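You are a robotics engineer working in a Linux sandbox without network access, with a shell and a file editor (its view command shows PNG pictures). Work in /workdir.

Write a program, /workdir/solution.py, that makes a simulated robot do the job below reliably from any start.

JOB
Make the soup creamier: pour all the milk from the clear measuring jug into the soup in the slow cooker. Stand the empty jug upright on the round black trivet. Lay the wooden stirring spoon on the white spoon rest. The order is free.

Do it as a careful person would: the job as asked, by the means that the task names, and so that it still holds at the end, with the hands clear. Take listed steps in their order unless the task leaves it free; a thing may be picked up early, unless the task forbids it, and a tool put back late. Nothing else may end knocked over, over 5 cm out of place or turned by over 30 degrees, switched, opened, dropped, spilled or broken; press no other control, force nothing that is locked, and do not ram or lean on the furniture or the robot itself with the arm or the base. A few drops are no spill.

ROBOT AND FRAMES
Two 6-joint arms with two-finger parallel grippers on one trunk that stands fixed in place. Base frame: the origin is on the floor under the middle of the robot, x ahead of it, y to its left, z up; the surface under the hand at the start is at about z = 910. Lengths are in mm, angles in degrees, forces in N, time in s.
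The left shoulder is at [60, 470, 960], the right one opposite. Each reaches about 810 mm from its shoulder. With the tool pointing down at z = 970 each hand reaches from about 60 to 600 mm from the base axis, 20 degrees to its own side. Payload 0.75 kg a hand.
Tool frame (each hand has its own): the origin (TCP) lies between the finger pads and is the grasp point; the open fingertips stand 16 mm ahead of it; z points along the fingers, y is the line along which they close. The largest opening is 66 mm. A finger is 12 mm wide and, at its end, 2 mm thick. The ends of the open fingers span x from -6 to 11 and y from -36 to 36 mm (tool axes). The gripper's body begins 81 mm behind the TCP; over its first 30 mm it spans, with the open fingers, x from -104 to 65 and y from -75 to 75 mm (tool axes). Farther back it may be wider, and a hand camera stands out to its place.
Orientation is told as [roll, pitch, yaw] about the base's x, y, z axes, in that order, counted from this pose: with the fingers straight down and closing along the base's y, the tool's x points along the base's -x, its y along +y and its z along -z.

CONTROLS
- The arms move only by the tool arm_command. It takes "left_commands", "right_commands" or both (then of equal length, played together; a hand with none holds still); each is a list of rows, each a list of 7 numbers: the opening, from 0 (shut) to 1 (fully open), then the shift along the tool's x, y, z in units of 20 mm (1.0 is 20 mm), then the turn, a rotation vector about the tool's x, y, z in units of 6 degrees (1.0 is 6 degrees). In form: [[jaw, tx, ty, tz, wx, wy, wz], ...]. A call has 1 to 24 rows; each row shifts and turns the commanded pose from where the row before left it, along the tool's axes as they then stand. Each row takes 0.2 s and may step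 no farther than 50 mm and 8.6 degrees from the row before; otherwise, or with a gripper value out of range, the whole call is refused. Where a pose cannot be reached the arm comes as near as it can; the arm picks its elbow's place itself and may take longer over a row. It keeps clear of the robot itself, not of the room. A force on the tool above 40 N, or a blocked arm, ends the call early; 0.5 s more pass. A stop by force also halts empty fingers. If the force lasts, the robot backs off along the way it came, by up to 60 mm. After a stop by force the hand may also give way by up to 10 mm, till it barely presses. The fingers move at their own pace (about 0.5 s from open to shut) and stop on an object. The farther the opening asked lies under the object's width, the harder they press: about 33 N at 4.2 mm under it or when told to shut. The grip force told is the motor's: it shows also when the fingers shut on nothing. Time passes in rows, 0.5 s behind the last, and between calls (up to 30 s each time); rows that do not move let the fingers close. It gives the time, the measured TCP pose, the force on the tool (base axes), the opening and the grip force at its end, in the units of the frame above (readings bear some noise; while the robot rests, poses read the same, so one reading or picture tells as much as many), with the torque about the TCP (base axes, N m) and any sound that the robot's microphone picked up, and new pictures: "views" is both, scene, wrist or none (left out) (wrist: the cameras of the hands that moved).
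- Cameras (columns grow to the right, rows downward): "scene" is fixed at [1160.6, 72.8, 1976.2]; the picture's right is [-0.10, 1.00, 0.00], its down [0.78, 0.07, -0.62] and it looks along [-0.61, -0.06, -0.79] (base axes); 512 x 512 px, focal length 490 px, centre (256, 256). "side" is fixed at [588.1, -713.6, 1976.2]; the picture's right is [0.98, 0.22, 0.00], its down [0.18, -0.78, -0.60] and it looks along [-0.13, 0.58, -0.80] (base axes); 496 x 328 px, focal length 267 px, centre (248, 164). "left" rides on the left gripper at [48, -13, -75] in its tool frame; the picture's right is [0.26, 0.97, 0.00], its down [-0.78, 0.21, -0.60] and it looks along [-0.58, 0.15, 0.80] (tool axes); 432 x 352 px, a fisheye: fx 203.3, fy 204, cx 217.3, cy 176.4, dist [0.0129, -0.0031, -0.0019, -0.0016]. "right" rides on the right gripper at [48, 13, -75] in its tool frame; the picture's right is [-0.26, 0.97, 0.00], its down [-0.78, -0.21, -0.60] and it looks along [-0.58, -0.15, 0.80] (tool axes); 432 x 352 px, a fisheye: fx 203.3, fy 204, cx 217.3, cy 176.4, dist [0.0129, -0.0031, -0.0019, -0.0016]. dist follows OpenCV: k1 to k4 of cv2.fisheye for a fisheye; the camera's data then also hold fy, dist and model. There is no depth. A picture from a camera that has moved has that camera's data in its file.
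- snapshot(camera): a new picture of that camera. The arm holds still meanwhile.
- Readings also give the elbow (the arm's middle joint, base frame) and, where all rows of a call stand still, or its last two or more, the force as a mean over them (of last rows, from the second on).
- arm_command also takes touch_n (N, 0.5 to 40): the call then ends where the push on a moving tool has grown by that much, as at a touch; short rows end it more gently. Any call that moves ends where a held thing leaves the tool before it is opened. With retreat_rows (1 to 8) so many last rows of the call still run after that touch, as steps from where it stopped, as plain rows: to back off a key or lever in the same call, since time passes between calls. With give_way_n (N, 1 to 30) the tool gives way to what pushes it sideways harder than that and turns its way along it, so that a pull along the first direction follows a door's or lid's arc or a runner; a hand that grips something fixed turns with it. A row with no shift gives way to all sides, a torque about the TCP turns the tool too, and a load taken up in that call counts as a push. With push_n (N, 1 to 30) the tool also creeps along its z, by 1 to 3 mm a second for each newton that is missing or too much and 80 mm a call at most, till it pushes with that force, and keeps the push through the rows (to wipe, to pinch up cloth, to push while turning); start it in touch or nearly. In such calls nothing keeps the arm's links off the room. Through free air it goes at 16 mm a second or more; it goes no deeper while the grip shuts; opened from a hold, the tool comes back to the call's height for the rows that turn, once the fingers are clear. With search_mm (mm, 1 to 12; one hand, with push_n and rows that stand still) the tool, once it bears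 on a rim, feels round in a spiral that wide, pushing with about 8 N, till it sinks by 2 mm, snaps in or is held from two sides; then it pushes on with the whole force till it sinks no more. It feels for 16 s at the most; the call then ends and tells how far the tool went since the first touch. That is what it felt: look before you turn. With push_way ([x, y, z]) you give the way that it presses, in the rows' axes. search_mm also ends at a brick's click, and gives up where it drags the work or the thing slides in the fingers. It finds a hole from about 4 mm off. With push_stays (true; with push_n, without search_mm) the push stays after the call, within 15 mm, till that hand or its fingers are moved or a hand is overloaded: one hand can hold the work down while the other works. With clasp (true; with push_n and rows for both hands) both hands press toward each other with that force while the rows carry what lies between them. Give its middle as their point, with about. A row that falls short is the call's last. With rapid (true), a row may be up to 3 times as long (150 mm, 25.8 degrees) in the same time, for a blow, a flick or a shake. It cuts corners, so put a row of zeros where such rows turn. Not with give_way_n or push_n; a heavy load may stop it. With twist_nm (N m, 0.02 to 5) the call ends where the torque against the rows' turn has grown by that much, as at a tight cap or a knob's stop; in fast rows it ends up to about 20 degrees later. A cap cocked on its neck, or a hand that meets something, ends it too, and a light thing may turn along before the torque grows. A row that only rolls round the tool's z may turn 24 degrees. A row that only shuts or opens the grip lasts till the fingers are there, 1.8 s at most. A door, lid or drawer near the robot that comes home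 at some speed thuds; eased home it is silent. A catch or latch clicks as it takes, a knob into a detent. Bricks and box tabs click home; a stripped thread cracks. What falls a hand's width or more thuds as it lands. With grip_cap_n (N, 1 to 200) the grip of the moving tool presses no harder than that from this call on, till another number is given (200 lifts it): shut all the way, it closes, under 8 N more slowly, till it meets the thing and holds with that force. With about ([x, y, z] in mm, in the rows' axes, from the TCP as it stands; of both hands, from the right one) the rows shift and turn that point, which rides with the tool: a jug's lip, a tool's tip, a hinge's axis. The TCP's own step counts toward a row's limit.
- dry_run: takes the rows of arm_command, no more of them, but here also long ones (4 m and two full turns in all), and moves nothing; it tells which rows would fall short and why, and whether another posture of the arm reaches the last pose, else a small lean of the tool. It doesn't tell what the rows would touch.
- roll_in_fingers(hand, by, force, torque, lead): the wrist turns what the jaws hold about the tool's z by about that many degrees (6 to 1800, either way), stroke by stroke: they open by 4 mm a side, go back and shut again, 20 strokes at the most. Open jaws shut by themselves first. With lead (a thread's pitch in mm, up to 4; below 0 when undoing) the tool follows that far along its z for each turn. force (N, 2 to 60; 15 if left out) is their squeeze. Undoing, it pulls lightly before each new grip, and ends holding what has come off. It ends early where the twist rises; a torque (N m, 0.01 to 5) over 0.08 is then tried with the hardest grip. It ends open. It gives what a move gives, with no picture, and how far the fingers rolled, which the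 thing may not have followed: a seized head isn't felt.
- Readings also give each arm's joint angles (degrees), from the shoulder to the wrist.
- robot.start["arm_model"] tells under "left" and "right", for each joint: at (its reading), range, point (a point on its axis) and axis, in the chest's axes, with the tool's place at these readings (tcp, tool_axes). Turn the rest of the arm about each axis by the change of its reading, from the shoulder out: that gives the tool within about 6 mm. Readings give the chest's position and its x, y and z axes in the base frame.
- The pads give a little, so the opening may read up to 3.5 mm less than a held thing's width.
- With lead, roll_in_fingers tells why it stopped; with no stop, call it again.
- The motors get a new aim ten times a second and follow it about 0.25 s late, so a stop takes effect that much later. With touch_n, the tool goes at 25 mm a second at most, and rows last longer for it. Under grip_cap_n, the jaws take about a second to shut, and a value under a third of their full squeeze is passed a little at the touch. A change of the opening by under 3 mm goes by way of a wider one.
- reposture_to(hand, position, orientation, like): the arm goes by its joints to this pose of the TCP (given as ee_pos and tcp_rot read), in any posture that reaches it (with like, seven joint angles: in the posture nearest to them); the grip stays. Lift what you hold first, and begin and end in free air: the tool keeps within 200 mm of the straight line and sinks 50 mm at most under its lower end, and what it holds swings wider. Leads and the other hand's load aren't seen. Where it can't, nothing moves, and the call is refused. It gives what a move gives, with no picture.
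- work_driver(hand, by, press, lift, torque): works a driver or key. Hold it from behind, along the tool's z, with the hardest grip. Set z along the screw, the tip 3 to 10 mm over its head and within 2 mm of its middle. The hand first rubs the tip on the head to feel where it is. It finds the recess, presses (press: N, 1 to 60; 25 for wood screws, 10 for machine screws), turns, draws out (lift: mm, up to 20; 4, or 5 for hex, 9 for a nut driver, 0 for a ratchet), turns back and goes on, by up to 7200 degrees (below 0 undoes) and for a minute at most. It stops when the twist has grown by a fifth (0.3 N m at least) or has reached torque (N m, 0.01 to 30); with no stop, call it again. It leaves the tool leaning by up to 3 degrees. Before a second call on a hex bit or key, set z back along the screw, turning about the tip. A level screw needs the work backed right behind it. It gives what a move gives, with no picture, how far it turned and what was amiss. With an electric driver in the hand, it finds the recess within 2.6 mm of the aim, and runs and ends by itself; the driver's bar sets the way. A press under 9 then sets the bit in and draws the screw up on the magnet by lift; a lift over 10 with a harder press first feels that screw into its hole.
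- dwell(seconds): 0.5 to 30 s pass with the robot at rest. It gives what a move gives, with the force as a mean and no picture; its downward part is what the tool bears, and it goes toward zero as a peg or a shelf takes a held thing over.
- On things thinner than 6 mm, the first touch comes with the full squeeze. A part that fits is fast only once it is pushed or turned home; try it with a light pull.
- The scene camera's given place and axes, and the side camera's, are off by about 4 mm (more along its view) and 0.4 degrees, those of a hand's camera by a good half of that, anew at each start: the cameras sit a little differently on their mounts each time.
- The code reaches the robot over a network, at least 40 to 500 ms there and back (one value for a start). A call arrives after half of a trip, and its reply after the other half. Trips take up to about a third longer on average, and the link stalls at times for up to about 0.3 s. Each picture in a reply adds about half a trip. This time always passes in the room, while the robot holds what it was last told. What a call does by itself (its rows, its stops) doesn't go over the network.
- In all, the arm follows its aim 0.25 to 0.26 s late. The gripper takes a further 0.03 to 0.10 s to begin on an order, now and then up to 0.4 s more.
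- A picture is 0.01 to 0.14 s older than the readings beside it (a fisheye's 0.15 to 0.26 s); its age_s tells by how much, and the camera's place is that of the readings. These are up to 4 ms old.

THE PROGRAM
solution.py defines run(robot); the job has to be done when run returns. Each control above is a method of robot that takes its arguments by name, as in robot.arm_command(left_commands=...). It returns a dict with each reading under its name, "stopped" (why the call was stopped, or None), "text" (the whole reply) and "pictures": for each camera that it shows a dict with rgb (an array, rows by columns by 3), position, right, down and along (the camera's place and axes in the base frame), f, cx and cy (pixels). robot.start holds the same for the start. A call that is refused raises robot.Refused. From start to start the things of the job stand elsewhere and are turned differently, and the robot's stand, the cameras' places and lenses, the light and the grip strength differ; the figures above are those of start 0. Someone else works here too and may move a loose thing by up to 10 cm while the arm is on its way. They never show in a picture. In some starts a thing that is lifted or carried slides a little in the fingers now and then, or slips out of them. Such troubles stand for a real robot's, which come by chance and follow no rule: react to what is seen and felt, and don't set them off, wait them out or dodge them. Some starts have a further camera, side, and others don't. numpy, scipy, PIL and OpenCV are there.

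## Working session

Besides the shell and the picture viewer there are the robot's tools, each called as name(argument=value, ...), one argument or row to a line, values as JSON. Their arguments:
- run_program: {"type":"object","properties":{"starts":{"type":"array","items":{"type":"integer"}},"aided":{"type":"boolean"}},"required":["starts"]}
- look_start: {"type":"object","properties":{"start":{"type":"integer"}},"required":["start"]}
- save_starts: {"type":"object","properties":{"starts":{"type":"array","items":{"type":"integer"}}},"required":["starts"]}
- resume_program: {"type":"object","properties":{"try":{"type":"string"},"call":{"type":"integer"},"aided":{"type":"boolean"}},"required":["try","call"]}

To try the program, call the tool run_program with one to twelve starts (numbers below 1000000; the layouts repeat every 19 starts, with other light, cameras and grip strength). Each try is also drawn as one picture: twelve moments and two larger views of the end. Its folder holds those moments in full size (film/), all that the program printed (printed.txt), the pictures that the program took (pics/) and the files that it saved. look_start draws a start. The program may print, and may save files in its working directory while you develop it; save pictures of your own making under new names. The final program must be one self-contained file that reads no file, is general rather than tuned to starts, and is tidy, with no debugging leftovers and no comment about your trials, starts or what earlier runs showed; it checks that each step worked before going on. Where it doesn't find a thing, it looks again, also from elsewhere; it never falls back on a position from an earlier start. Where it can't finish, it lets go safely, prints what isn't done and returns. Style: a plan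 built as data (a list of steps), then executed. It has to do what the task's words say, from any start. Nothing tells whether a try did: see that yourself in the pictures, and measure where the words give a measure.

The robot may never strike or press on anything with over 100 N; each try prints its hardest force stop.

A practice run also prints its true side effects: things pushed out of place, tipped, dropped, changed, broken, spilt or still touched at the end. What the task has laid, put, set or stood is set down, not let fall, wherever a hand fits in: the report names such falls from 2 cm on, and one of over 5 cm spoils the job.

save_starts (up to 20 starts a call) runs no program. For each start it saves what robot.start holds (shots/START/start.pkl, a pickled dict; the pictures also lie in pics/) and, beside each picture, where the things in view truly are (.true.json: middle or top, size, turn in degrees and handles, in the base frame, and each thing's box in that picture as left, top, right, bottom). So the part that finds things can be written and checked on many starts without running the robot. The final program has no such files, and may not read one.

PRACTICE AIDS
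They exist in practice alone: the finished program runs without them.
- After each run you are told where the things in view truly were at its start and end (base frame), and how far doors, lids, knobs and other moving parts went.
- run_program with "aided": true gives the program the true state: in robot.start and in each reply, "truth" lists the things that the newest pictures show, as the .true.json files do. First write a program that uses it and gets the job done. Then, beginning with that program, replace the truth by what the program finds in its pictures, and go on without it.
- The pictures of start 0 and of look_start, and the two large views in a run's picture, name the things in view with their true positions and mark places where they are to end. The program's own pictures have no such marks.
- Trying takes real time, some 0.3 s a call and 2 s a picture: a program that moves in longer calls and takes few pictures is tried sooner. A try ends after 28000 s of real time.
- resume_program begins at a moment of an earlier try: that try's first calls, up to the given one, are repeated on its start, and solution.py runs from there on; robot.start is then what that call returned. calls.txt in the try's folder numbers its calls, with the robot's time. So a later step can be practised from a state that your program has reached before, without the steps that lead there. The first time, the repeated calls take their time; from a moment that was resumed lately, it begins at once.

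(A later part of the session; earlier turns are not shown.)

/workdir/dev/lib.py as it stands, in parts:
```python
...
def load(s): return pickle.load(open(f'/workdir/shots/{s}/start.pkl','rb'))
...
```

```bash
cd /workdir && OMP_NUM_THREADS=1 python3 dev/ov.py 012_start3 3 12 13 10; grep -v SHORT runs/012_start7/printed.txt | cut -c1-230 | sed -n '/== lay_spoon/,/== find_crock/p'; grep -v SHORT runs/012_start17/printed.txt | cut -c1-230 | sed -n '/== lay_spoon/,/== find_crock/p'
```

```text
== lay_spoon
   #10 scene search spoon rest [ 518.4 -302.5  909.   -76.6   -0.2   -0.1] merit 0.87 fit 0.87 shown 1.00 col 0.98 true [ 522. -301.  925.] yaw -77.0 tilt 7 z [904.0, 945.0]
   #11 side search spoon rest [ 523.8 -304.2  909.4  -78.2    0.    -0. ] merit 0.95 fit 0.95 shown 1.00 col 0.98 true [ 522. -301.  925.] yaw -77.0 tilt 7 z [904.0, 945.0]
   right move t 67 [ 425.8 -325.8 1037.9] err [-2.1  0.6  0.8] F [-9.4, -3.1, -3.9] w 22.4 q [ 22.   7.  85.  -0.  89. -80.]  true [ 420. -296. 1028.] yaw -79.0 tilt 4 z [1017.0, 1039.0] 
   #12 right track wooden spoon [ 418.7 -294.2 1031.   -78.4   -0.5    1.7] merit 0.65 fit 0.83 shown 0.47 col 0.88 true [ 420. -296. 1028.] yaw -78.0 tilt 4 z [1016.0, 1040.0]
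   #12 right spot spoon rest [ 528.  -305.3  903.9  -74.5   -0.3   -2.8] merit 0.66 fit 0.90 shown 0.44 col 0.99 true [ 522. -301.  925.] yaw -77.0 tilt 7 z [904.0, 945.0]
   right move t 73 [ 527.5 -303.8  964.4] err [-0.2  1.8  5.3] F [1.7, 0.9, 5.2] w 22.4 q [ 19.  26.  71.   1.  79. -87.]  true [ 520. -274.  955.] yaw -74.0 tilt 3 z [940.0, 970.0] 
   #13 right track wooden spoon [ 518.3 -273.8  952.   -74.4    3.    -2.9] merit 0.71 fit 0.90 shown 0.47 col 0.89 true [ 520. -275.  949.] yaw -74.0 tilt 3 z [934.0, 964.0]
   #13 right track spoon rest [ 524.4 -312.6  911.   -74.6   -1.4   -3.5] merit 0.28 fit 0.76 shown 0.22 col 0.53 true [ 522. -301.  925.] yaw -77.0 tilt 7 z [904.0, 945.0]
   #14 right track wooden spoon [ 516.7 -281.4  942.4  -74.4   -0.2   -2.2] merit 0.72 fit 0.93 shown 0.47 col 0.90 true [ 518. -283.  940.] yaw -74.0 tilt 5 z [932.0, 949.0]
   #14 right track spoon rest [ 525.7 -313.4  914.7  -75.     1.3   -4.4] merit 0.46 fit 0.78 shown 0.36 col 0.62 true [ 523. -301.  925.] yaw -78.0 tilt 7 z [904.0, 945.0]
   lower to 937.6
   right lower t 90 [ 524.9 -314.9  953. ] err [ 0.2  0.8 -5.2] F [7.1, 1.9, 1.7] w 21.8 q [ 17.  24.  78.   4.  73. -89.]  true [ 518. -284.  944.] yaw -75.0 tilt 4 z [926.0, 961.0] 
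   right lower t 91 [ 525.1 -315.   950.1] err [ 0.4  0.7 -4.1] F [11.5, 3.3, 3.0] w 21.8 q [ 17.  24.  78.   4.  72. -89.]  true [ 518. -284.  940.] yaw -75.0 tilt 3 z [926.0, 954.0] 
   right lower t 92 [ 525.6 -314.8  948.8] err [ 0.9  0.9 -1.4] F [10.4, 2.5, 3.8] w 21.8 q [ 17.  24.  79.   4.  71. -89.]  true [ 519. -284.  939.] yaw -75.0 tilt 3 z [926.0, 951.0] 
   right lower t 93 [ 525.5 -314.8  946.2] err [0.8 0.9 0. ] F [8.6, 2.2, 3.7] w 21.7 q [ 17.  24.  79.   4.  70. -89.]  true [ 519. -284.  935.] yaw -75.0 tilt 3 z [927.0, 942.0] 
   right lower t 95 [ 526.5 -314.5  944.8] err [1.8 1.2 2.6] F [10.6, 2.1, 9.8] w 21.7 q [ 17.  24.  80.   4.  70. -90.]  true [ 520. -284.  934.] yaw -75.0 tilt 3 z [925.0, 942.0] 
   right lower t 96 [ 526.9 -314.4  944.3] err [2.2 1.3 6.1] F [11.2, 2.7, 13.0] w 21.7 q [ 17.  24.  80.   4.  69. -90.]  true [ 520. -284.  933.] yaw -75.0 tilt 2 z [925.0, 942.0] 
   right lower t 97 [ 526.2 -314.6  944.7] err [1.5 1.1 1.5] F [1.6, 0.2, 3.0] w 21.7 q [ 17.  23.  80.   4.  69. -90.]  true [ 520. -284.  934.] yaw -75.0 tilt 3 z [925.0, 942.0] 
   right released t 99 [ 526.  -314.1  944.4] err [1.3 1.6 1.2] F [1.1, 1.0, 2.5] w 31.5 q [ 17.  23.  80.   4.  69. -90.]   
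      true [ 520. -284.  934.] yaw -75.0 tilt 3 z [925.0, 942.0]
      true [ 518. -284.  935.] yaw -75.0 tilt 5 z [925.0, 944.0]
   right move t 104 [ 524.9 -313.8 1050.2] err [  0.2   1.9 -13. ] F [-3.9, 0.0, -8.0] w 31.5 q [ 17.  23.  60.   4.  91. -88.]   
== check_spoon
   right move t 108 [ 446.1 -303.5 1129.1] err [ 3.6  1.8 -9.7] F [8.9, 3.8, 0.3] w 66.0 q [28.  2. 76. -9. 85. 27.]   
   #16 right spot wooden spoon [ 513.2 -278.1  933.   -77.2   -4.3   -1.3] merit 0.90 fit 0.90 shown 1.00 col 0.89 true [ 518. -284.  935.] yaw -75.0 tilt 5 z [925.0, 944.0]
   #16 right track spoon rest [ 517.7 -308.4  915.6  -75.5   -0.2    0.3] merit 0.74 fit 0.87 shown 0.51 col 0.62 true [ 523. -301.  925.] yaw -77.0 tilt 7 z [904.0, 945.0]
== park
   right move t 114 [ 304.5 -469.1 1157.5] err [ 3.6  0.8 -0.9] F [10.0, 1.0, 8.0] w 66.0 q [  0. -18.  90.   0. 109.   0.]   
== find_crock
== lay_spoon
   #10 scene search spoon rest [ 519.9 -331.5  911.7  -77.8   -0.1   -0.1] merit 0.87 fit 0.87 shown 1.00 col 0.99 true [ 520. -344.  925.] yaw -78.0 tilt 7 z [905.0, 945.0]
   #11 side search spoon rest [ 514.4 -333.8  908.3  -77.7   -0.1   -0. ] merit 0.95 fit 0.95 shown 1.00 col 0.99 true [ 520. -344.  925.] yaw -78.0 tilt 7 z [905.0, 945.0]
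   #12 right track wooden spoon [ 408.9 -322.6 1028.1  -77.8    0.4   -1.7] merit 0.68 fit 0.91 shown 0.45 col 0.83 true [ 411. -322. 1024.] yaw -76.0 tilt 4 z [1015.0, 1032.0]
   #12 right spot spoon rest [ 521.5 -353.9  903.   -78.7    0.9   -3.4] merit 0.77 fit 0.97 shown 0.47 col 0.98 true [ 520. -344.  925.] yaw -78.0 tilt 7 z [905.0, 945.0]
   right move t 59 [ 522.2 -351.2  963.1] err [-1.1  0.8  4.9] F [3.5, 1.1, 6.5] w 22.3 q [ 13.  24.  75.   3.  79. -88.]  true [ 516. -321.  954.] yaw -77.0 tilt 6 z [936.0, 972.0] 
   #13 right track wooden spoon [ 514.5 -323.7  952.7  -78.3    4.6   -3.2] merit 0.69 fit 0.91 shown 0.46 col 0.82 true [ 517. -322.  948.] yaw -77.0 tilt 6 z [929.0, 967.0]
   #13 right track spoon rest [ 519.8 -357.8  912.5  -79.9    2.8   -1.4] merit 0.41 fit 0.78 shown 0.31 col 0.59 true [ 520. -344.  925.] yaw -78.0 tilt 7 z [905.0, 945.0]
   #14 right track wooden spoon [ 514.2 -325.7  947.2  -79.9    4.7   -2.3] merit 0.66 fit 0.87 shown 0.46 col 0.85 true [ 516. -324.  944.] yaw -78.0 tilt 5 z [924.0, 963.0]
   #14 right track spoon rest [ 519.4 -358.4  912.7  -80.2    3.6   -2.5] merit 0.54 fit 0.90 shown 0.36 col 0.60 true [ 521. -344.  925.] yaw -80.0 tilt 8 z [903.0, 947.0]
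   lower to 934.5
   right lower t 69 [ 522.7 -357.2  948.6] err [-0.1  2.4 -4. ] F [10.8, 2.4, 5.0] w 22.3 q [ 11.  26.  76.   7.  80. -90.]  true [ 516. -326.  939.] yaw -78.0 tilt 5 z [924.0, 955.0] 
   right lower t 70 [ 523.1 -357.3  946.8] err [ 0.3  2.3 -1.8] F [10.0, 2.9, 5.6] w 22.3 q [ 11.  26.  76.   7.  79. -90.]  true [ 517. -326.  937.] yaw -79.0 tilt 5 z [923.0, 950.0] 
   right lower t 70 [ 523.2 -357.4  945.3] err [0.4 2.2 0.7] F [7.4, 3.1, 6.3] w 22.3 q [ 11.  26.  76.   7.  79. -90.]  true [ 517. -326.  935.] yaw -79.0 tilt 6 z [924.0, 946.0] 
   right lower t 71 [ 523.9 -357.2  943.2] err [1.1 2.4 2.6] F [10.9, 2.5, 11.0] w 22.1 q [ 11.  26.  77.   7.  78. -91.]  true [ 518. -326.  931.] yaw -79.0 tilt 7 z [918.0, 945.0] 
   right lower t 72 [ 523.9 -357.1  942.8] err [1.1 2.5 6.2] F [15.7, 3.8, 15.3] w 22.1 q [ 11.  25.  77.   7.  77. -91.]  true [ 518. -326.  931.] yaw -79.0 tilt 7 z [916.0, 946.0] 
   right lower t 73 [ 523.9 -357.   942.5] err [1.1 2.6 9.9] F [15.2, 4.4, 18.0] w 22.3 q [ 11.  25.  78.   7.  76. -91.]  true [ 518. -326.  931.] yaw -79.0 tilt 7 z [916.0, 946.0] 
   right lower t 74 [ 524.4 -356.9  941.5] err [ 1.6  2.7 12.9] F [11.5, 2.8, 19.3] w 22.4 q [ 11.  25.  78.   7.  76. -91.]  true [ 518. -326.  931.] yaw -79.0 tilt 6 z [918.0, 944.0] 
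   right lower t 75 [ 523.6 -357.2  941.4] err [0.8 2.4 7.8] F [-4.6, 0.7, 7.8] w 22.3 q [ 11.  25.  78.   7.  76. -91.]  true [ 517. -326.  932.] yaw -78.0 tilt 6 z [919.0, 944.0] 
   right released t 77 [ 523.8 -356.8  942.2] err [1.  2.8 8.6] F [6.2, 0.9, 1.1] w 32.5 q [ 11.  25.  78.   7.  76. -91.]   
      true [ 517. -326.  932.] yaw -78.0 tilt 6 z [919.0, 944.0]
      true [ 518. -326.  932.] yaw -79.0 tilt 5 z [919.0, 944.0]
   right move t 81 [ 521.1 -358.9 1046.2] err [-1.7  0.7 -7.4] F [-15.7, -3.2, -10.0] w 32.5 q [ 11.  25.  58.   7.  98. -88.]   
== check_spoon
   right move t 85 [ 440.1 -349.9 1128.2] err [ 4.1  4.  -9.7] F [13.6, 4.3, 4.9] w 66.0 q [21. -3. 83. -7. 83. 20.]   
   #16 right spot wooden spoon [ 505.2 -315.   931.   -82.5   -4.5   -0.4] merit 0.97 fit 0.97 shown 1.00 col 0.88 true [ 518. -326.  932.] yaw -79.0 tilt 5 z [919.0, 944.0]
   #16 right track spoon rest [ 503.6 -348.   926.8  -80.7    0.3   -1.7] merit 0.88 fit 0.95 shown 0.56 col 0.67 true [ 521. -344.  925.] yaw -81.0 tilt 7 z [904.0, 945.0]
== park
   right move t 90 [ 306.1 -465.5 1156.9] err [ 5.9  4.1 -1.2] F [13.3, 1.4, 9.4] w 66.0 q [  1. -18.  90.   0. 109.   1.]   
== find_crock
```

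View /workdir/dev/c.png

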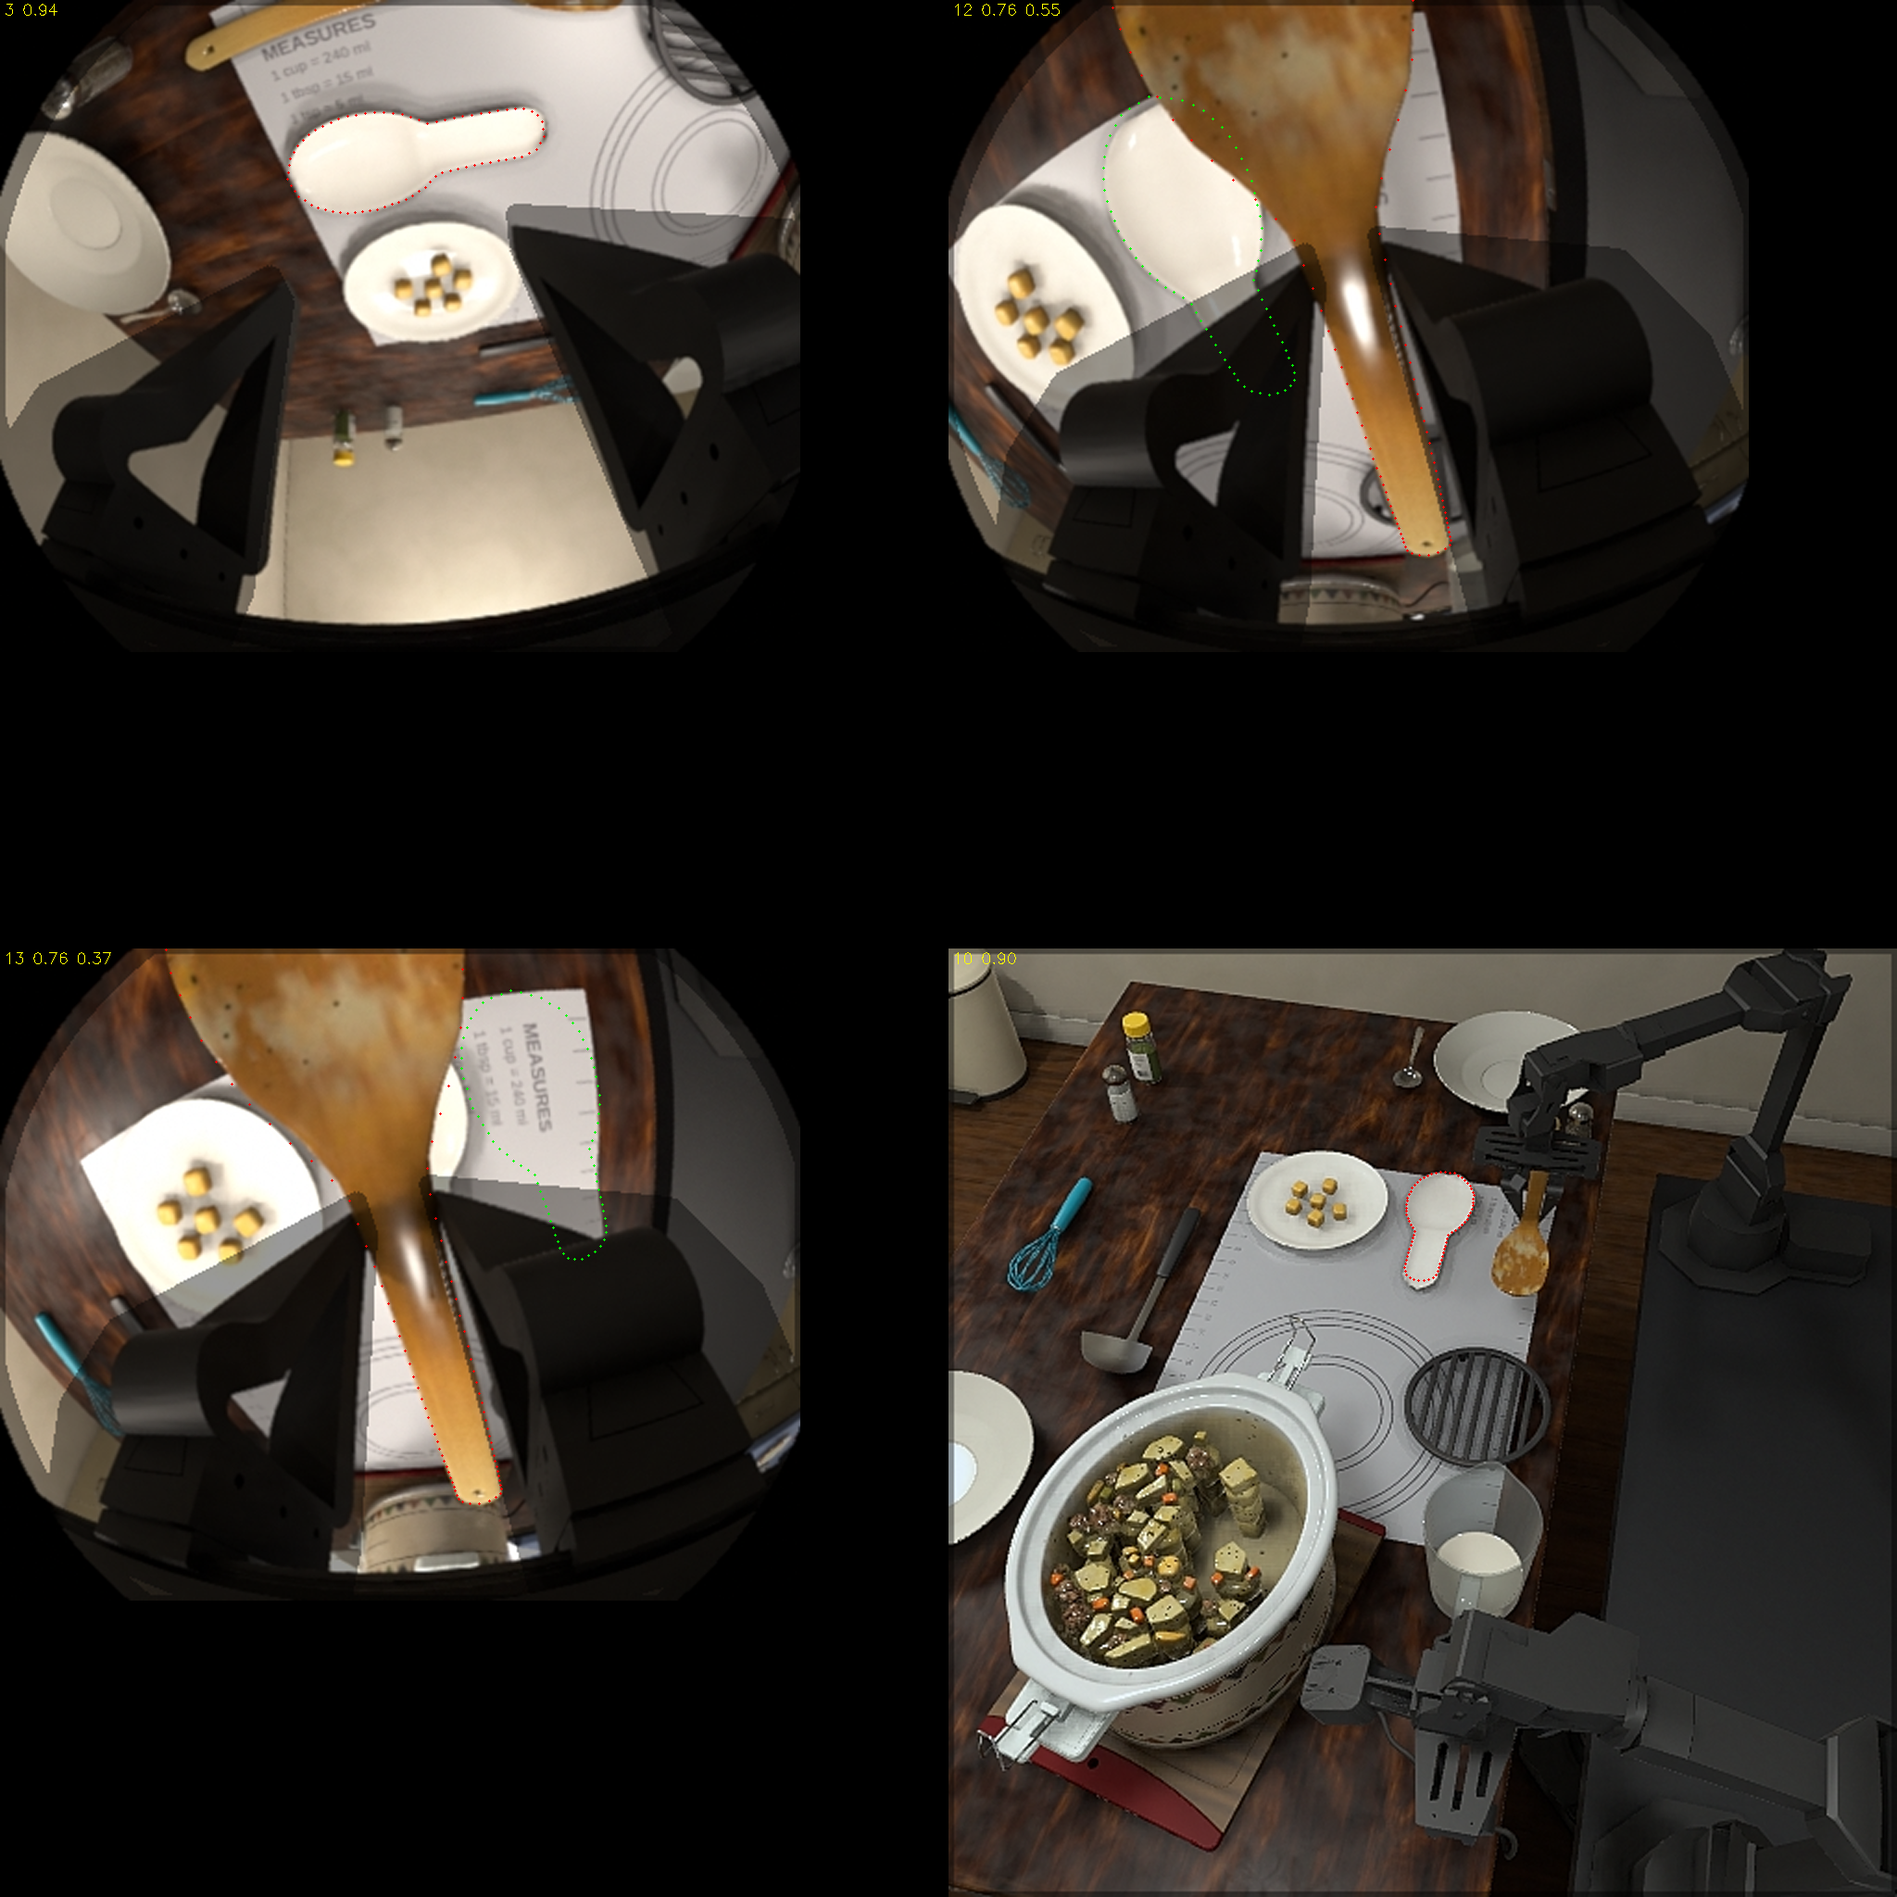

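```bash
cd /workdir && OMP_NUM_THREADS=1 python3 dev/ov.py 012_start7 14 16; ls runs/012_start7 runs/012_start7/film; python3 - <<'E'
import json,glob
for s in range(19):
    t=json.load(open(glob.glob(f'/workdir/shots/{s}/pics/*scene.true.json')[0]))
    t=t if isinstance(t,list) else t.get('things',t)
    d={x['name']:x for x in t}
    print(s,[(n[:6],d[n]['centre'][:2],d[n]['yaw']) for n in('wooden spoon','spoon rest','trivet','measuring jug','stoneware crock') if n in d])
print(d['spoon rest'],d['wooden spoon'],list(d))
E
```

```text
runs/012_start7:
calls.txt
film
film.png
log.pkl
pics
printed.txt
solution.py

runs/012_start7/film:
00_0s.png
01_17s.png
02_40s.png
03_65s.png
04_91s.png
05_115s.png
06_133s.png
07_168s.png
08_207s.png
09_249s.png
10_294s.png
11_354s.png
0 [('wooden', [391.0, -369.0], 104.0), ('spoon ', [526.0, -372.0], 87.0), ('trivet', [420.0, -80.0], 90.0), ('measur', [380.0, 165.0], 90.0), ('stonew', [650.0, 250.0], 76.0)]
1 [('wooden', [449.0, -300.0], 90.0), ('spoon ', [595.0, -327.0], -89.0), ('trivet', [470.0, -30.0], 90.0), ('measur', [430.0, 215.0], 90.0), ('stonew', [700.0, 300.0], 76.0)]
2 [('wooden', [399.0, -350.0], 90.0), ('spoon ', [508.0, -420.0], -98.0), ('trivet', [420.0, -80.0], 90.0), ('measur', [380.0, 165.0], 90.0), ('stonew', [650.0, 250.0], 76.0)]
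3 [('wooden', [349.0, -300.0], 90.0), ('spoon ', [484.0, -317.0], -90.0), ('trivet', [370.0, -30.0], 90.0), ('measur', [330.0, 215.0], 90.0), ('stonew', [600.0, 300.0], 76.0)]
4 [('wooden', [399.0, -350.0], 90.0), ('spoon ', [507.0, -350.0], -94.0), ('trivet', [420.0, -80.0], 90.0), ('measur', [369.0, 124.0], -98.0), ('stonew', [650.0, 250.0], 76.0)]
5 [('wooden', [329.0, -405.0], 80.0), ('spoon ', [488.0, -404.0], -95.0), ('trivet', [370.0, -130.0], 90.0), ('measur', [337.0, 74.0], -87.0), ('stonew', [600.0, 200.0], 76.0)]
6 [('wooden', [399.0, -400.0], 90.0), ('spoon ', [521.0, -486.0], -94.0), ('trivet', [420.0, -130.0], 90.0), ('measur', [380.0, 115.0], 90.0), ('stonew', [650.0, 200.0], 76.0)]
7 [('wooden', [399.0, -350.0], 90.0), ('spoon ', [522.0, -301.0], -77.0), ('trivet', [420.0, -80.0], 90.0), ('measur', [380.0, 165.0], 90.0), ('stonew', [650.0, 250.0], 76.0)]
8 [('wooden', [315.0, -404.0], 93.0), ('spoon ', [473.0, -446.0], -78.0), ('trivet', [370.0, -130.0], 90.0), ('measur', [348.0, 94.0], -90.0), ('stonew', [600.0, 200.0], 76.0)]
9 [('wooden', [349.0, -322.0], -91.0), ('spoon ', [517.0, -318.0], 81.0), ('trivet', [420.0, -30.0], 90.0), ('measur', [380.0, 215.0], 90.0), ('stonew', [650.0, 300.0], 76.0)]
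10 [('wooden', [349.0, -300.0], 90.0), ('spoon ', [459.0, -333.0], 85.0), ('trivet', [370.0, -30.0], 90.0), ('measur', [336.0, 176.0], -95.0), ('stonew', [600.0, 300.0], 76.0)]
11 [('wooden', [399.0, -350.0], 90.0), ('spoon ', [519.0, -357.0], 93.0), ('trivet', [420.0, -80.0], 90.0), ('measur', [380.0, 165.0], 90.0), ('stonew', [650.0, 250.0], 76.0)]
12 [('wooden', [399.0, -350.0], 90.0), ('spoon ', [529.0, -323.0], -96.0), ('trivet', [420.0, -80.0], 90.0), ('measur', [380.0, 165.0], 90.0), ('stonew', [650.0, 250.0], 76.0)]
13 [('wooden', [349.0, -300.0], 90.0), ('spoon ', [468.0, -280.0], 90.0), ('trivet', [370.0, -30.0], 90.0), ('measur', [342.0, 181.0], -93.0), ('stonew', [600.0, 300.0], 76.0)]
14 [('wooden', [379.0, -306.0], -87.0), ('spoon ', [518.0, -280.0], 90.0), ('trivet', [420.0, -30.0], 90.0), ('measur', [379.0, 200.0], 77.0), ('stonew', [650.0, 300.0], 76.0)]
15 [('wooden', [399.0, -300.0], 90.0), ('spoon ', [527.0, -319.0], 101.0), ('trivet', [420.0, -30.0], 90.0), ('measur', [369.0, 184.0], -103.0), ('stonew', [650.0, 300.0], 76.0)]
16 [('wooden', [313.0, -299.0], 87.0), ('spoon ', [468.0, -280.0], 90.0), ('trivet', [370.0, -30.0], 90.0), ('measur', [330.0, 215.0], 90.0), ('stonew', [600.0, 300.0], 76.0)]
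17 [('wooden', [341.0, -368.0], -92.0), ('spoon ', [520.0, -344.0], -78.0), ('trivet', [420.0, -80.0], 90.0), ('measur', [380.0, 165.0], 90.0), ('stonew', [650.0, 250.0], 76.0)]
18 [('wooden', [364.0, -313.0], -93.0), ('spoon ', [468.0, -280.0], 90.0), ('trivet', [370.0, -30.0], 90.0), ('measur', [330.0, 215.0], 90.0), ('stonew', [600.0, 300.0], 76.0)]
{'name': 'spoon rest', 'centre': [468.0, -280.0, 925.0], 'size': [218.0, 95.0, 28.0], 'yaw': 90.0, 'tilt': 9, 'foot_top_z': [903.0, 947.0], 'box': [85, 266, 165, 298]} {'name': 'wooden spoon', 'centre': [364.0, -313.0, 917.0], 'size': [329.0, 68.0, 12.0], 'yaw': -93.0, 'tilt': 1, 'foot_top_z': [910.0, 923.0], 'box': [70, 226, 184, 264]} ['measuring jug', 'stoneware crock', 'trivet', 'wooden spoon', 'spoon rest', 'pepper shaker', 'carrot piece', 'potato chunk', 'beef crumble', 'melting cheese piece']
```

View /workdir/dev/c.png

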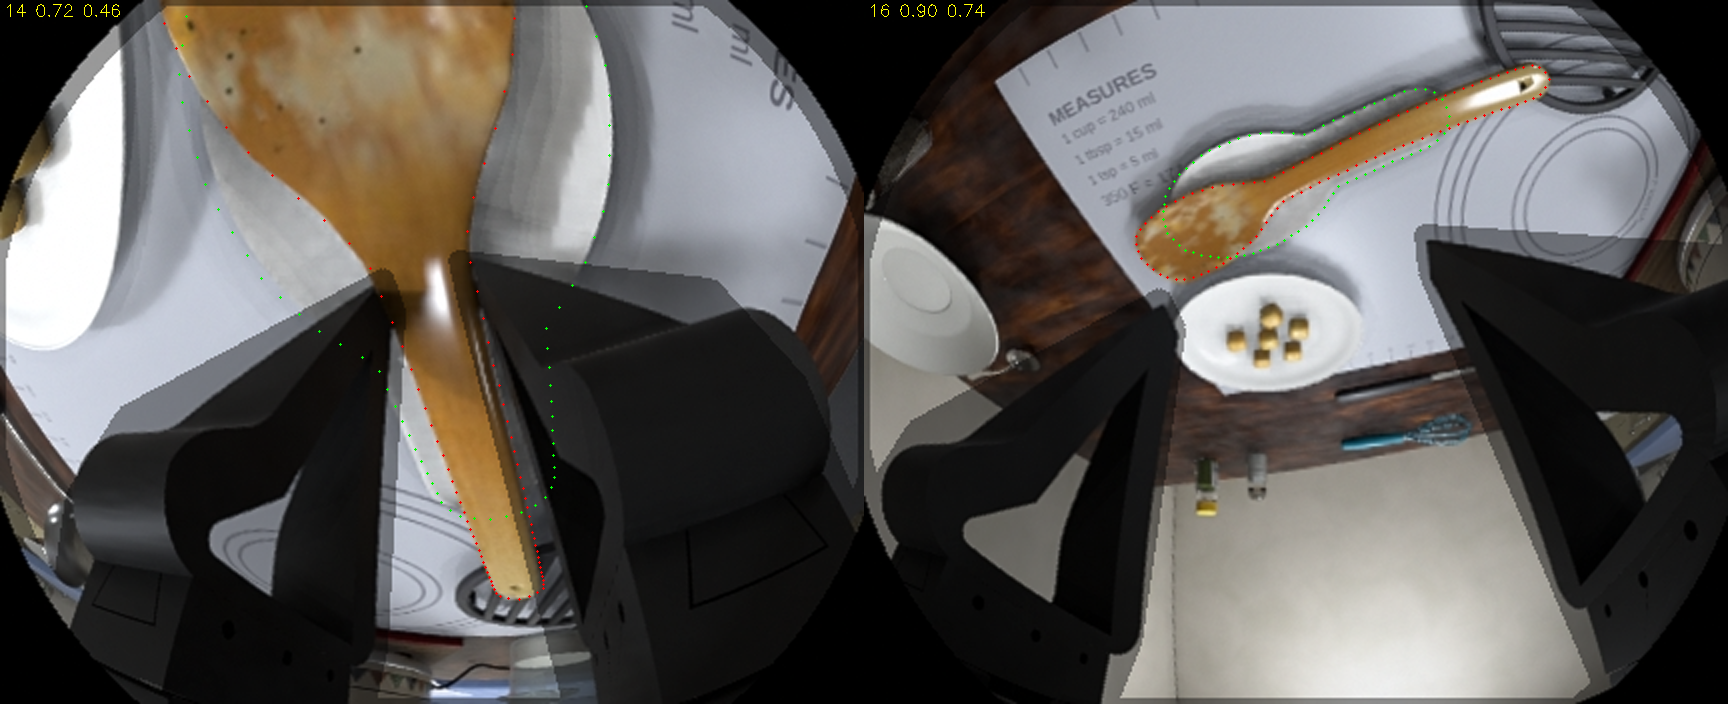

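View /workdir/start0/pics/000_scene.png

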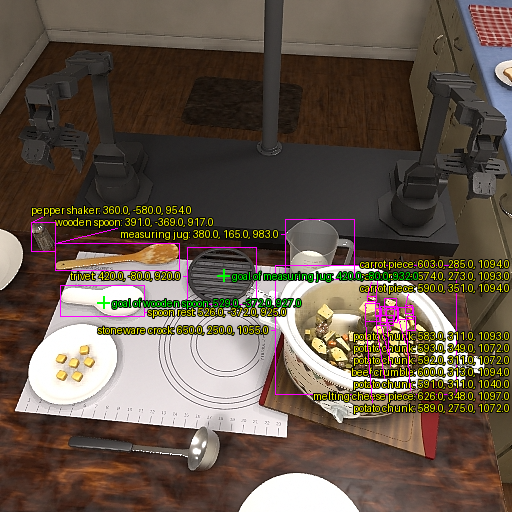

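```bash
cd /workdir && grep -v SHORT runs/012_start5/printed.txt | cut -c1-240 | sed -n '/== find_crock/,$p' | head -75 | tail -62; python3 -c "
import pickle;s=pickle.load(open('shots/0/start.pkl','rb'));print(s['arm_model']['right'])"
```

```text
   #54 left track measuring jug [ 336.6  120.5  913.9 -101.5   -2.7   -1.2] merit 0.63 fit 0.81 shown 0.47 col 1.00 true [334.4 134.8 982. ] yaw -100.0 tilt 0 z [910.0, 1055.0]
   left grasped t 1582 [ 316.    29.2 1016.5] err [-2.6  2.  -4.2] F [-3.1, 9.9, 1.6] w 8.1 q [ 80.  18. 105. -92.  64. 123.]  true [334.4 133.8 982. ] yaw -100.0 tilt 0 z [910.0, 1055.0] 
   left move t 1584 [ 317.3   26.6 1031.7] err [ -1.3  -0.6 -29. ] F [-0.2, 0.2, -14.0] w 8.0 q [ 80.  17. 102. -88.  64. 117.]  true [333.2 128.8 989. ] yaw -99.0 tilt 5 z [909.0, 1070.0] 
   left move t 1588 [ 316.9   27.5 1284.5] err [ -2.5  -3.3 -10.4] F [-2.7, 21.2, -18.0] w 8.0 q [ 80.  12.  60. -70.  75.  69.]  true [ 331.2  122.8 1239. ] yaw -99.0 tilt 7 z [1156.0, 1322.0] 
== pour_milk
   left move t 1593 [ 355.2  173.3 1266.7] err [  2.1  -3.1 -14.3] F [-4.8, 0.0, -10.8] w 8.0 q [ 28. -19.  97.  55.  49. -56.]  true [ 438.8  217.7 1233. ] yaw -156.0 tilt 7 z [1150.0, 1316.0] 
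   #55 scene search slow cooker [606.1 190.6 916.3  76.1   0.2   0.1] merit 0.83 fit 0.83 shown 1.00 col 1.00 true [ 600.  200. 1055.] yaw 76.0 tilt 0 z [984.0, 1127.0]
   #56 side search slow cooker [604.7 194.7 918.   76.6  -0.4  -0. ] merit 0.79 fit 0.79 shown 1.00 col 0.97 true [ 600.  200. 1055.] yaw 76.0 tilt 0 z [984.0, 1127.0]
   left move t 1602 [ 490.9  118.1 1347.7] err [-0.  -3.5 -9.8] F [-14.2, 6.9, -14.3] w 8.0 q [27. 11. 52. 50. 50. 17.]  true [ 503.1  143.7 1266. ] yaw -136.0 tilt 65 z [1156.0, 1377.0] 
   left move t 1613 [ 600.7  191.9 1329.2] err [ 14.  -10.2 -26.5] F [24.7, -13.1, 12.9] w 7.6 q [ 27.  12.  62.  -2.  15. 105.]  true [ 578.1  137.3 1262. ] yaw 65.0 tilt 108 z [1153.0, 1371.0] 
   left move t 1618 [ 600.   192.1 1329.4] err [ 13.3 -10.  -26.3] F [18.5, -8.9, 8.5] w 7.5 q [ 27.  12.  62.  -2.  15. 105.]  true [ 576.9  137.4 1262. ] yaw 64.0 tilt 107 z [1153.0, 1371.0] 
   left move t 1626 [ 392.3  155.7 1265.9] err [  7.6  -4.6 -15.1] F [15.9, -7.3, 9.0] w 5.8 q [ 28. -11.  90.  56.  49. -57.]  true [ 479.   200.2 1237. ] yaw -158.0 tilt 4 z [1158.0, 1316.0] 
== stand_jug
   #57 scene search trivet [ 378.8 -139.4  916.9   -5.8   -0.     0.4] merit 0.90 fit 0.90 shown 1.00 col 0.98 true [ 370. -130.  920.] yaw 90.0 tilt 0 z [911.0, 929.0]
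   #58 side search trivet [ 375.5 -139.2  913.1   -2.7   -0.2    0. ] merit 0.87 fit 0.87 shown 1.00 col 0.95 true [ 370. -130.  920.] yaw 90.0 tilt 0 z [911.0, 929.0]
   right move t 1630 [ 281.2 -336.8 1241.2] err [-10.7 -11.    9.1] F [3.7, -2.1, 3.1] w 65.8 q [  5. -31.  93.  35.  92. -51.]   
   #59 right spot trivet [ 389.  -143.5  909.4   -6.1   -0.3   -0.6] merit 0.97 fit 0.97 shown 1.00 col 0.95 true [ 370. -130.  920.] yaw 90.0 tilt 0 z [911.0, 929.0]
   left move t 1638 [ 292.1 -144.4 1068.7] err [-1.3 -0.  -4.3] F [3.7, -2.9, 5.9] w 5.8 q [ 60.  28.  76.  84.  30. -92.]  true [ 394.  -137.2 1041. ] yaw 179.0 tilt 3 z [962.0, 1119.0] 
   #60 right track measuring jug (empty) [ 410.1 -151.5  965.7  174.5   -3.1    1. ] merit 0.67 fit 0.67 shown 1.00 col 1.00 true [ 395.  -138.2 1042. ] yaw 179.0 tilt 4 z [962.0, 1121.0]
   #60 right spot trivet [ 389.  -143.   909.4   -0.6   -0.4   -1.1] merit 0.91 fit 0.91 shown 1.00 col 0.94 true [ 370. -130.  920.] yaw 90.0 tilt 0 z [911.0, 929.0]
   #61 right track measuring jug (empty) [ 388.9 -141.7  977.3  177.    -1.    -0.9] merit 0.72 fit 0.72 shown 1.00 col 1.00 true [ 372.  -132.2 1052. ] yaw 179.0 tilt 1 z [978.0, 1125.0]
   #61 right spot trivet [ 389.3 -141.6  909.4   -1.2   -1.7   -2.2] merit 0.84 fit 0.84 shown 1.00 col 0.89 true [ 370. -130.  920.] yaw 90.0 tilt 0 z [911.0, 929.0]
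   lower to 1007.4
   left lower t 1651 [ 268.8 -140.6 1076.7] err [  0.9  -5.8 -30.9] F [11.6, -19.4, -1.0] w 5.8 q [ 63.  25.  79.  77.  27. -86.]  true [ 372. -131. 1051.] yaw 180.0 tilt 0 z [978.0, 1125.0] 
   left lower t 1652 [ 268.1 -140.  1075.4] err [  0.2  -5.2 -28.2] F [10.0, -18.5, -1.5] w 5.8 q [ 63.  25.  79.  78.  27. -88.]  true [ 371.  -131.2 1050. ] yaw 179.0 tilt 0 z [977.0, 1123.0] 
   left lower t 1652 [ 268.2 -139.4 1072.7] err [  0.3  -4.6 -26.9] F [9.5, -17.0, -0.6] w 5.8 q [ 63.  24.  80.  80.  27. -90.]  true [ 371. -130. 1047.] yaw 180.0 tilt 0 z [974.0, 1121.0] 
   left lower t 1653 [ 268.  -139.1 1070.8] err [  0.1  -4.3 -24.8] F [8.4, -15.6, -0.3] w 5.8 q [ 63.  24.  80.  81.  26. -91.]  true [ 371. -130. 1046.] yaw 180.0 tilt 1 z [972.0, 1119.0] 
   left lower t 1654 [ 267.5 -138.5 1069.2] err [ -0.4  -3.7 -22.4] F [7.7, -13.7, -0.1] w 5.8 q [ 63.  24.  81.  82.  26. -93.]  true [ 371. -130. 1044.] yaw 180.0 tilt 1 z [971.0, 1117.0] 
   left lower t 1654 [ 267.1 -137.7 1066.1] err [ -0.8  -2.9 -21.5] F [8.2, -13.3, -0.6] w 5.8 q [ 63.  24.  82.  84.  26. -94.]  true [ 371. -129. 1041.] yaw 180.0 tilt 1 z [968.0, 1114.0] 
   left lower t 1656 [ 266.9 -137.7 1065.4] err [ -1.   -2.9 -18.2] F [6.5, -10.5, 0.1] w 5.8 q [ 63.  24.  82.  85.  26. -96.]  true [ 370. -129. 1040.] yaw 180.0 tilt 1 z [967.0, 1114.0] 
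   left lower t 1656 [ 266.5 -136.9 1063.1] err [ -1.4  -2.1 -16.5] F [6.0, -10.8, 1.2] w 5.8 q [ 63.  24.  82.  86.  26. -97.]  true [ 370. -128. 1038.] yaw 180.0 tilt 1 z [964.0, 1112.0] 
   left lower t 1657 [ 266.7 -136.6 1061.8] err [ -1.2  -1.8 -13.8] F [5.5, -8.1, 1.3] w 5.8 q [ 63.  24.  83.  88.  26. -99.]  true [ 371. -128. 1038.] yaw 180.0 tilt 1 z [963.0, 1112.0] 
   left lower t 1658 [ 266.2 -135.9 1059.3] err [ -1.7  -1.1 -12.3] F [3.9, -6.7, 3.2] w 5.8 q [  63.   24.   84.   89.   26. -100.]  true [ 370. -127. 1035.] yaw 180.0 tilt 2 z [960.0, 1110.0] 
   left lower t 1658 [ 266.3 -136.  1059.5] err [-1.6 -1.2 -8.1] F [2.6, -4.8, 4.5] w 5.8 q [  63.   24.   84.   90.   26. -102.]  true [ 370. -128. 1035.] yaw 180.0 tilt 2 z [960.0, 1111.0] 
   left lower t 1659 [ 266.1 -135.5 1057.5] err [ -1.8  -0.7 -15.1] F [0.5, 0.9, -1.3] w 5.8 q [  63.   24.   84.   89.   26. -101.]  true [ 370. -127. 1033.] yaw 180.0 tilt 1 z [959.0, 1108.0] 
stand jug: something is in the jug's way
== draw_back
   right move t 1665 [ 248.8 -389.1 1308.9] err [-18.6 -10.9   7.9] F [-6.2, 4.9, -16.8] w 65.8 q [-18. -28.  76.  48. 114. -56.]   
   right move t 1667 [ 289.2 -476.3 1170.2] err [-11.2  -5.5  11.9] F [-0.6, 1.0, 6.8] w 65.8 q [ -4. -23.  91.   2. 108.  -3.]   
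== find_crock
   #62 scene search slow cooker [605.4 190.6 916.3  75.9   0.2   0.2] merit 0.85 fit 0.85 shown 1.00 col 1.00 true [ 600.  200. 1055.] yaw 76.0 tilt 0 z [984.0, 1127.0]
   #63 side search slow cooker [604.5 195.1 918.8  76.3  -0.3  -0.1] merit 0.88 fit 0.88 shown 1.00 col 1.00 true [ 600.  200. 1055.] yaw 76.0 tilt 0 z [984.0, 1127.0]
== pick_up_jug
== pour_milk
== stand_jug
   #64 scene search trivet [ 378.1 -139.3  915.3   -4.4   -0.     0.3] merit 0.83 fit 0.83 shown 1.00 col 0.97 true [ 370. -130.  920.] yaw 90.0 tilt 0 z [911.0, 929.0]
   #65 side search trivet [ 375.9 -136.2  911.3   -0.9   -0.1   -0. ] merit 0.71 fit 0.71 shown 1.00 col 0.86 true [ 370. -130.  920.] yaw 90.0 tilt 0 z [911.0, 929.0]
   right move t 1672 [ 281.3 -335.8 1240.2] err [ -9.9 -10.1   9.8] F [7.7, 0.8, 10.9] w 65.8 q [  5. -31.  93.  35.  92. -51.]   
   #66 right spot trivet [ 389.  -141.7  909.4    0.4   -1.5   -1.9] merit 0.88 fit 0.88 shown 1.00 col 0.90 true [ 370. -130.  920.] yaw 90.0 tilt 0 z [911.0, 929.0]
   left move t 1680 [ 292.8 -142.3 1067.6] err [-0.7  0.4 -5.4] F [1.7, 0.3, 3.2] w 5.8 q [ 60.  28.  77.  84.  30. -92.]  true [ 395.  -135.2 1040. ] yaw 179.0 tilt 3 z [962.0, 1118.0] 
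   #67 right track measuring jug (empty) [ 409.4 -151.7  967.5  174.9   -3.6    0.9] merit 0.68 fit 0.68 shown 1.00 col 1.00 true [ 395.  -136.2 1042. ] yaw 179.0 tilt 3 z [964.0, 1121.0]
   #67 right spot trivet [ 388.5 -142.3  909.9   -1.    -1.8   -1.7] merit 0.93 fit 0.93 shown 1.00 col 0.95 true [ 370. -130.  920.] yaw 90.0 tilt 0 z [911.0, 929.0]
   #68 right track measuring jug (empty) [ 388.9 -141.4  975.5  176.6   -2.    -1.5] merit 0.70 fit 0.70 shown 1.00 col 1.00 true [ 372.  -129.2 1050. ] yaw 179.0 tilt 1 z [976.0, 1123.0]
   #68 right spot trivet [ 388.6 -142.9  909.9   -0.3   -1.5   -1.3] merit 0.86 fit 0.86 shown 1.00 col 0.90 true [ 370. -130.  920.] yaw 90.0 tilt 0 z [911.0, 929.0]
   lower to 1004.3
   left lower t 1693 [ 267.8 -136.8 1074.4] err [  0.9  -4.9 -30.3] F [10.5, -19.4, -2.6] w 5.8 q [ 63.  24.  81.  82.  27. -93.]  true [ 371.  -129.2 1050. ] yaw 179.0 tilt 1 z [976.0, 1124.0] 
   left lower t 1694 [ 267.4 -136.2 1071.8] err [  0.5  -4.3 -28.9] F [11.2, -17.4, -1.0] w 5.8 q [ 63.  24.  82.  84.  27. -95.]  true [ 371.  -128.2 1048. ] yaw 179.0 tilt 1 z [973.0, 1122.0] 
   left lower t 1695 [ 267.1 -136.  1071.4] err [  0.2  -4.1 -25.3] F [8.8, -15.9, -0.6] w 5.8 q [ 63.  24.  82.  85.  27. -96.]  true [ 371.  -128.2 1047. ] yaw 179.0 tilt 1 z [972.0, 1122.0] 
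   left lower t 1696 [ 266.9 -135.4 1069.4] err [  0.   -3.5 -23.3] F [8.8, -14.0, 0.2] w 5.8 q [ 63.  24.  82.  86.  27. -98.]  true [ 371.  -127.2 1046. ] yaw 179.0 tilt 2 z [970.0, 1121.0] 
   left lower t 1696 [ 266.9 -135.2 1068.2] err [  0.   -3.3 -20.5] F [7.5, -12.2, -1.0] w 5.8 q [ 63.  24.  83.  88.  26. -99.]  true [ 371.  -127.2 1044. ] yaw 179.0 tilt 2 z [969.0, 1120.0] 
   left lower t 1697 [ 266.4 -134.2 1065.9] err [ -0.5  -2.3 -18.8] F [7.6, -11.2, 1.1] w 5.8 q [  63.   24.   84.   89.   26. -101.]  true [ 371.  -126.2 1042. ] yaw 179.0 tilt 2 z [966.0, 1118.0] 
   left lower t 1698 [ 266.3 -134.1 1065. ] err [ -0.6  -2.2 -15.7] F [6.1, -9.6, 1.1] w 5.8 q [  63.   24.   84.   90.   26. -102.]  true [ 371.  -126.2 1041. ] yaw 179.0 tilt 2 z [965.0, 1118.0] 
{'at': [0.0, -19.28, 0.0, 90.74, 0.07, 108.87, -0.11], 'range': [[-175.0, 175.0], [-104.0, 70.0], [0.0, 0.0], [2.0, 178.0], [-175.0, 175.0], [-105.0, 126.0], [-175.0, 175.0]], 'point': [[60.0, -470.0, -48.1], [60.0, -470.0, 0.0], [60.0, -470.0, 0.0], [17.1, -470.0, 302.8], [206.7, -470.0, 366.4], [301.6, -470.0, 398.2], [301.0, -469.9, 293.5]], 'axis': [[0.0, 0.0, 1.0], [0.0, 1.0, 0.0], [0.0, 0.0, 0.0], [0.0, 1.0, 0.0], [0.9481, 0.0, 0.318], [-0.0004, 1.0, 0.0012], [-0.0056, 0.0012, -1.0]], 'slides': [False, False, False, False, False, False, False], 'tcp': [300.5, -469.8, 198.5], 'tool_axes': [[-1.0, -0.0015, 0.0048], [-0.0015, 1.0, 0.0012], [-0.0048, 0.0012, -1.0]]}
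```

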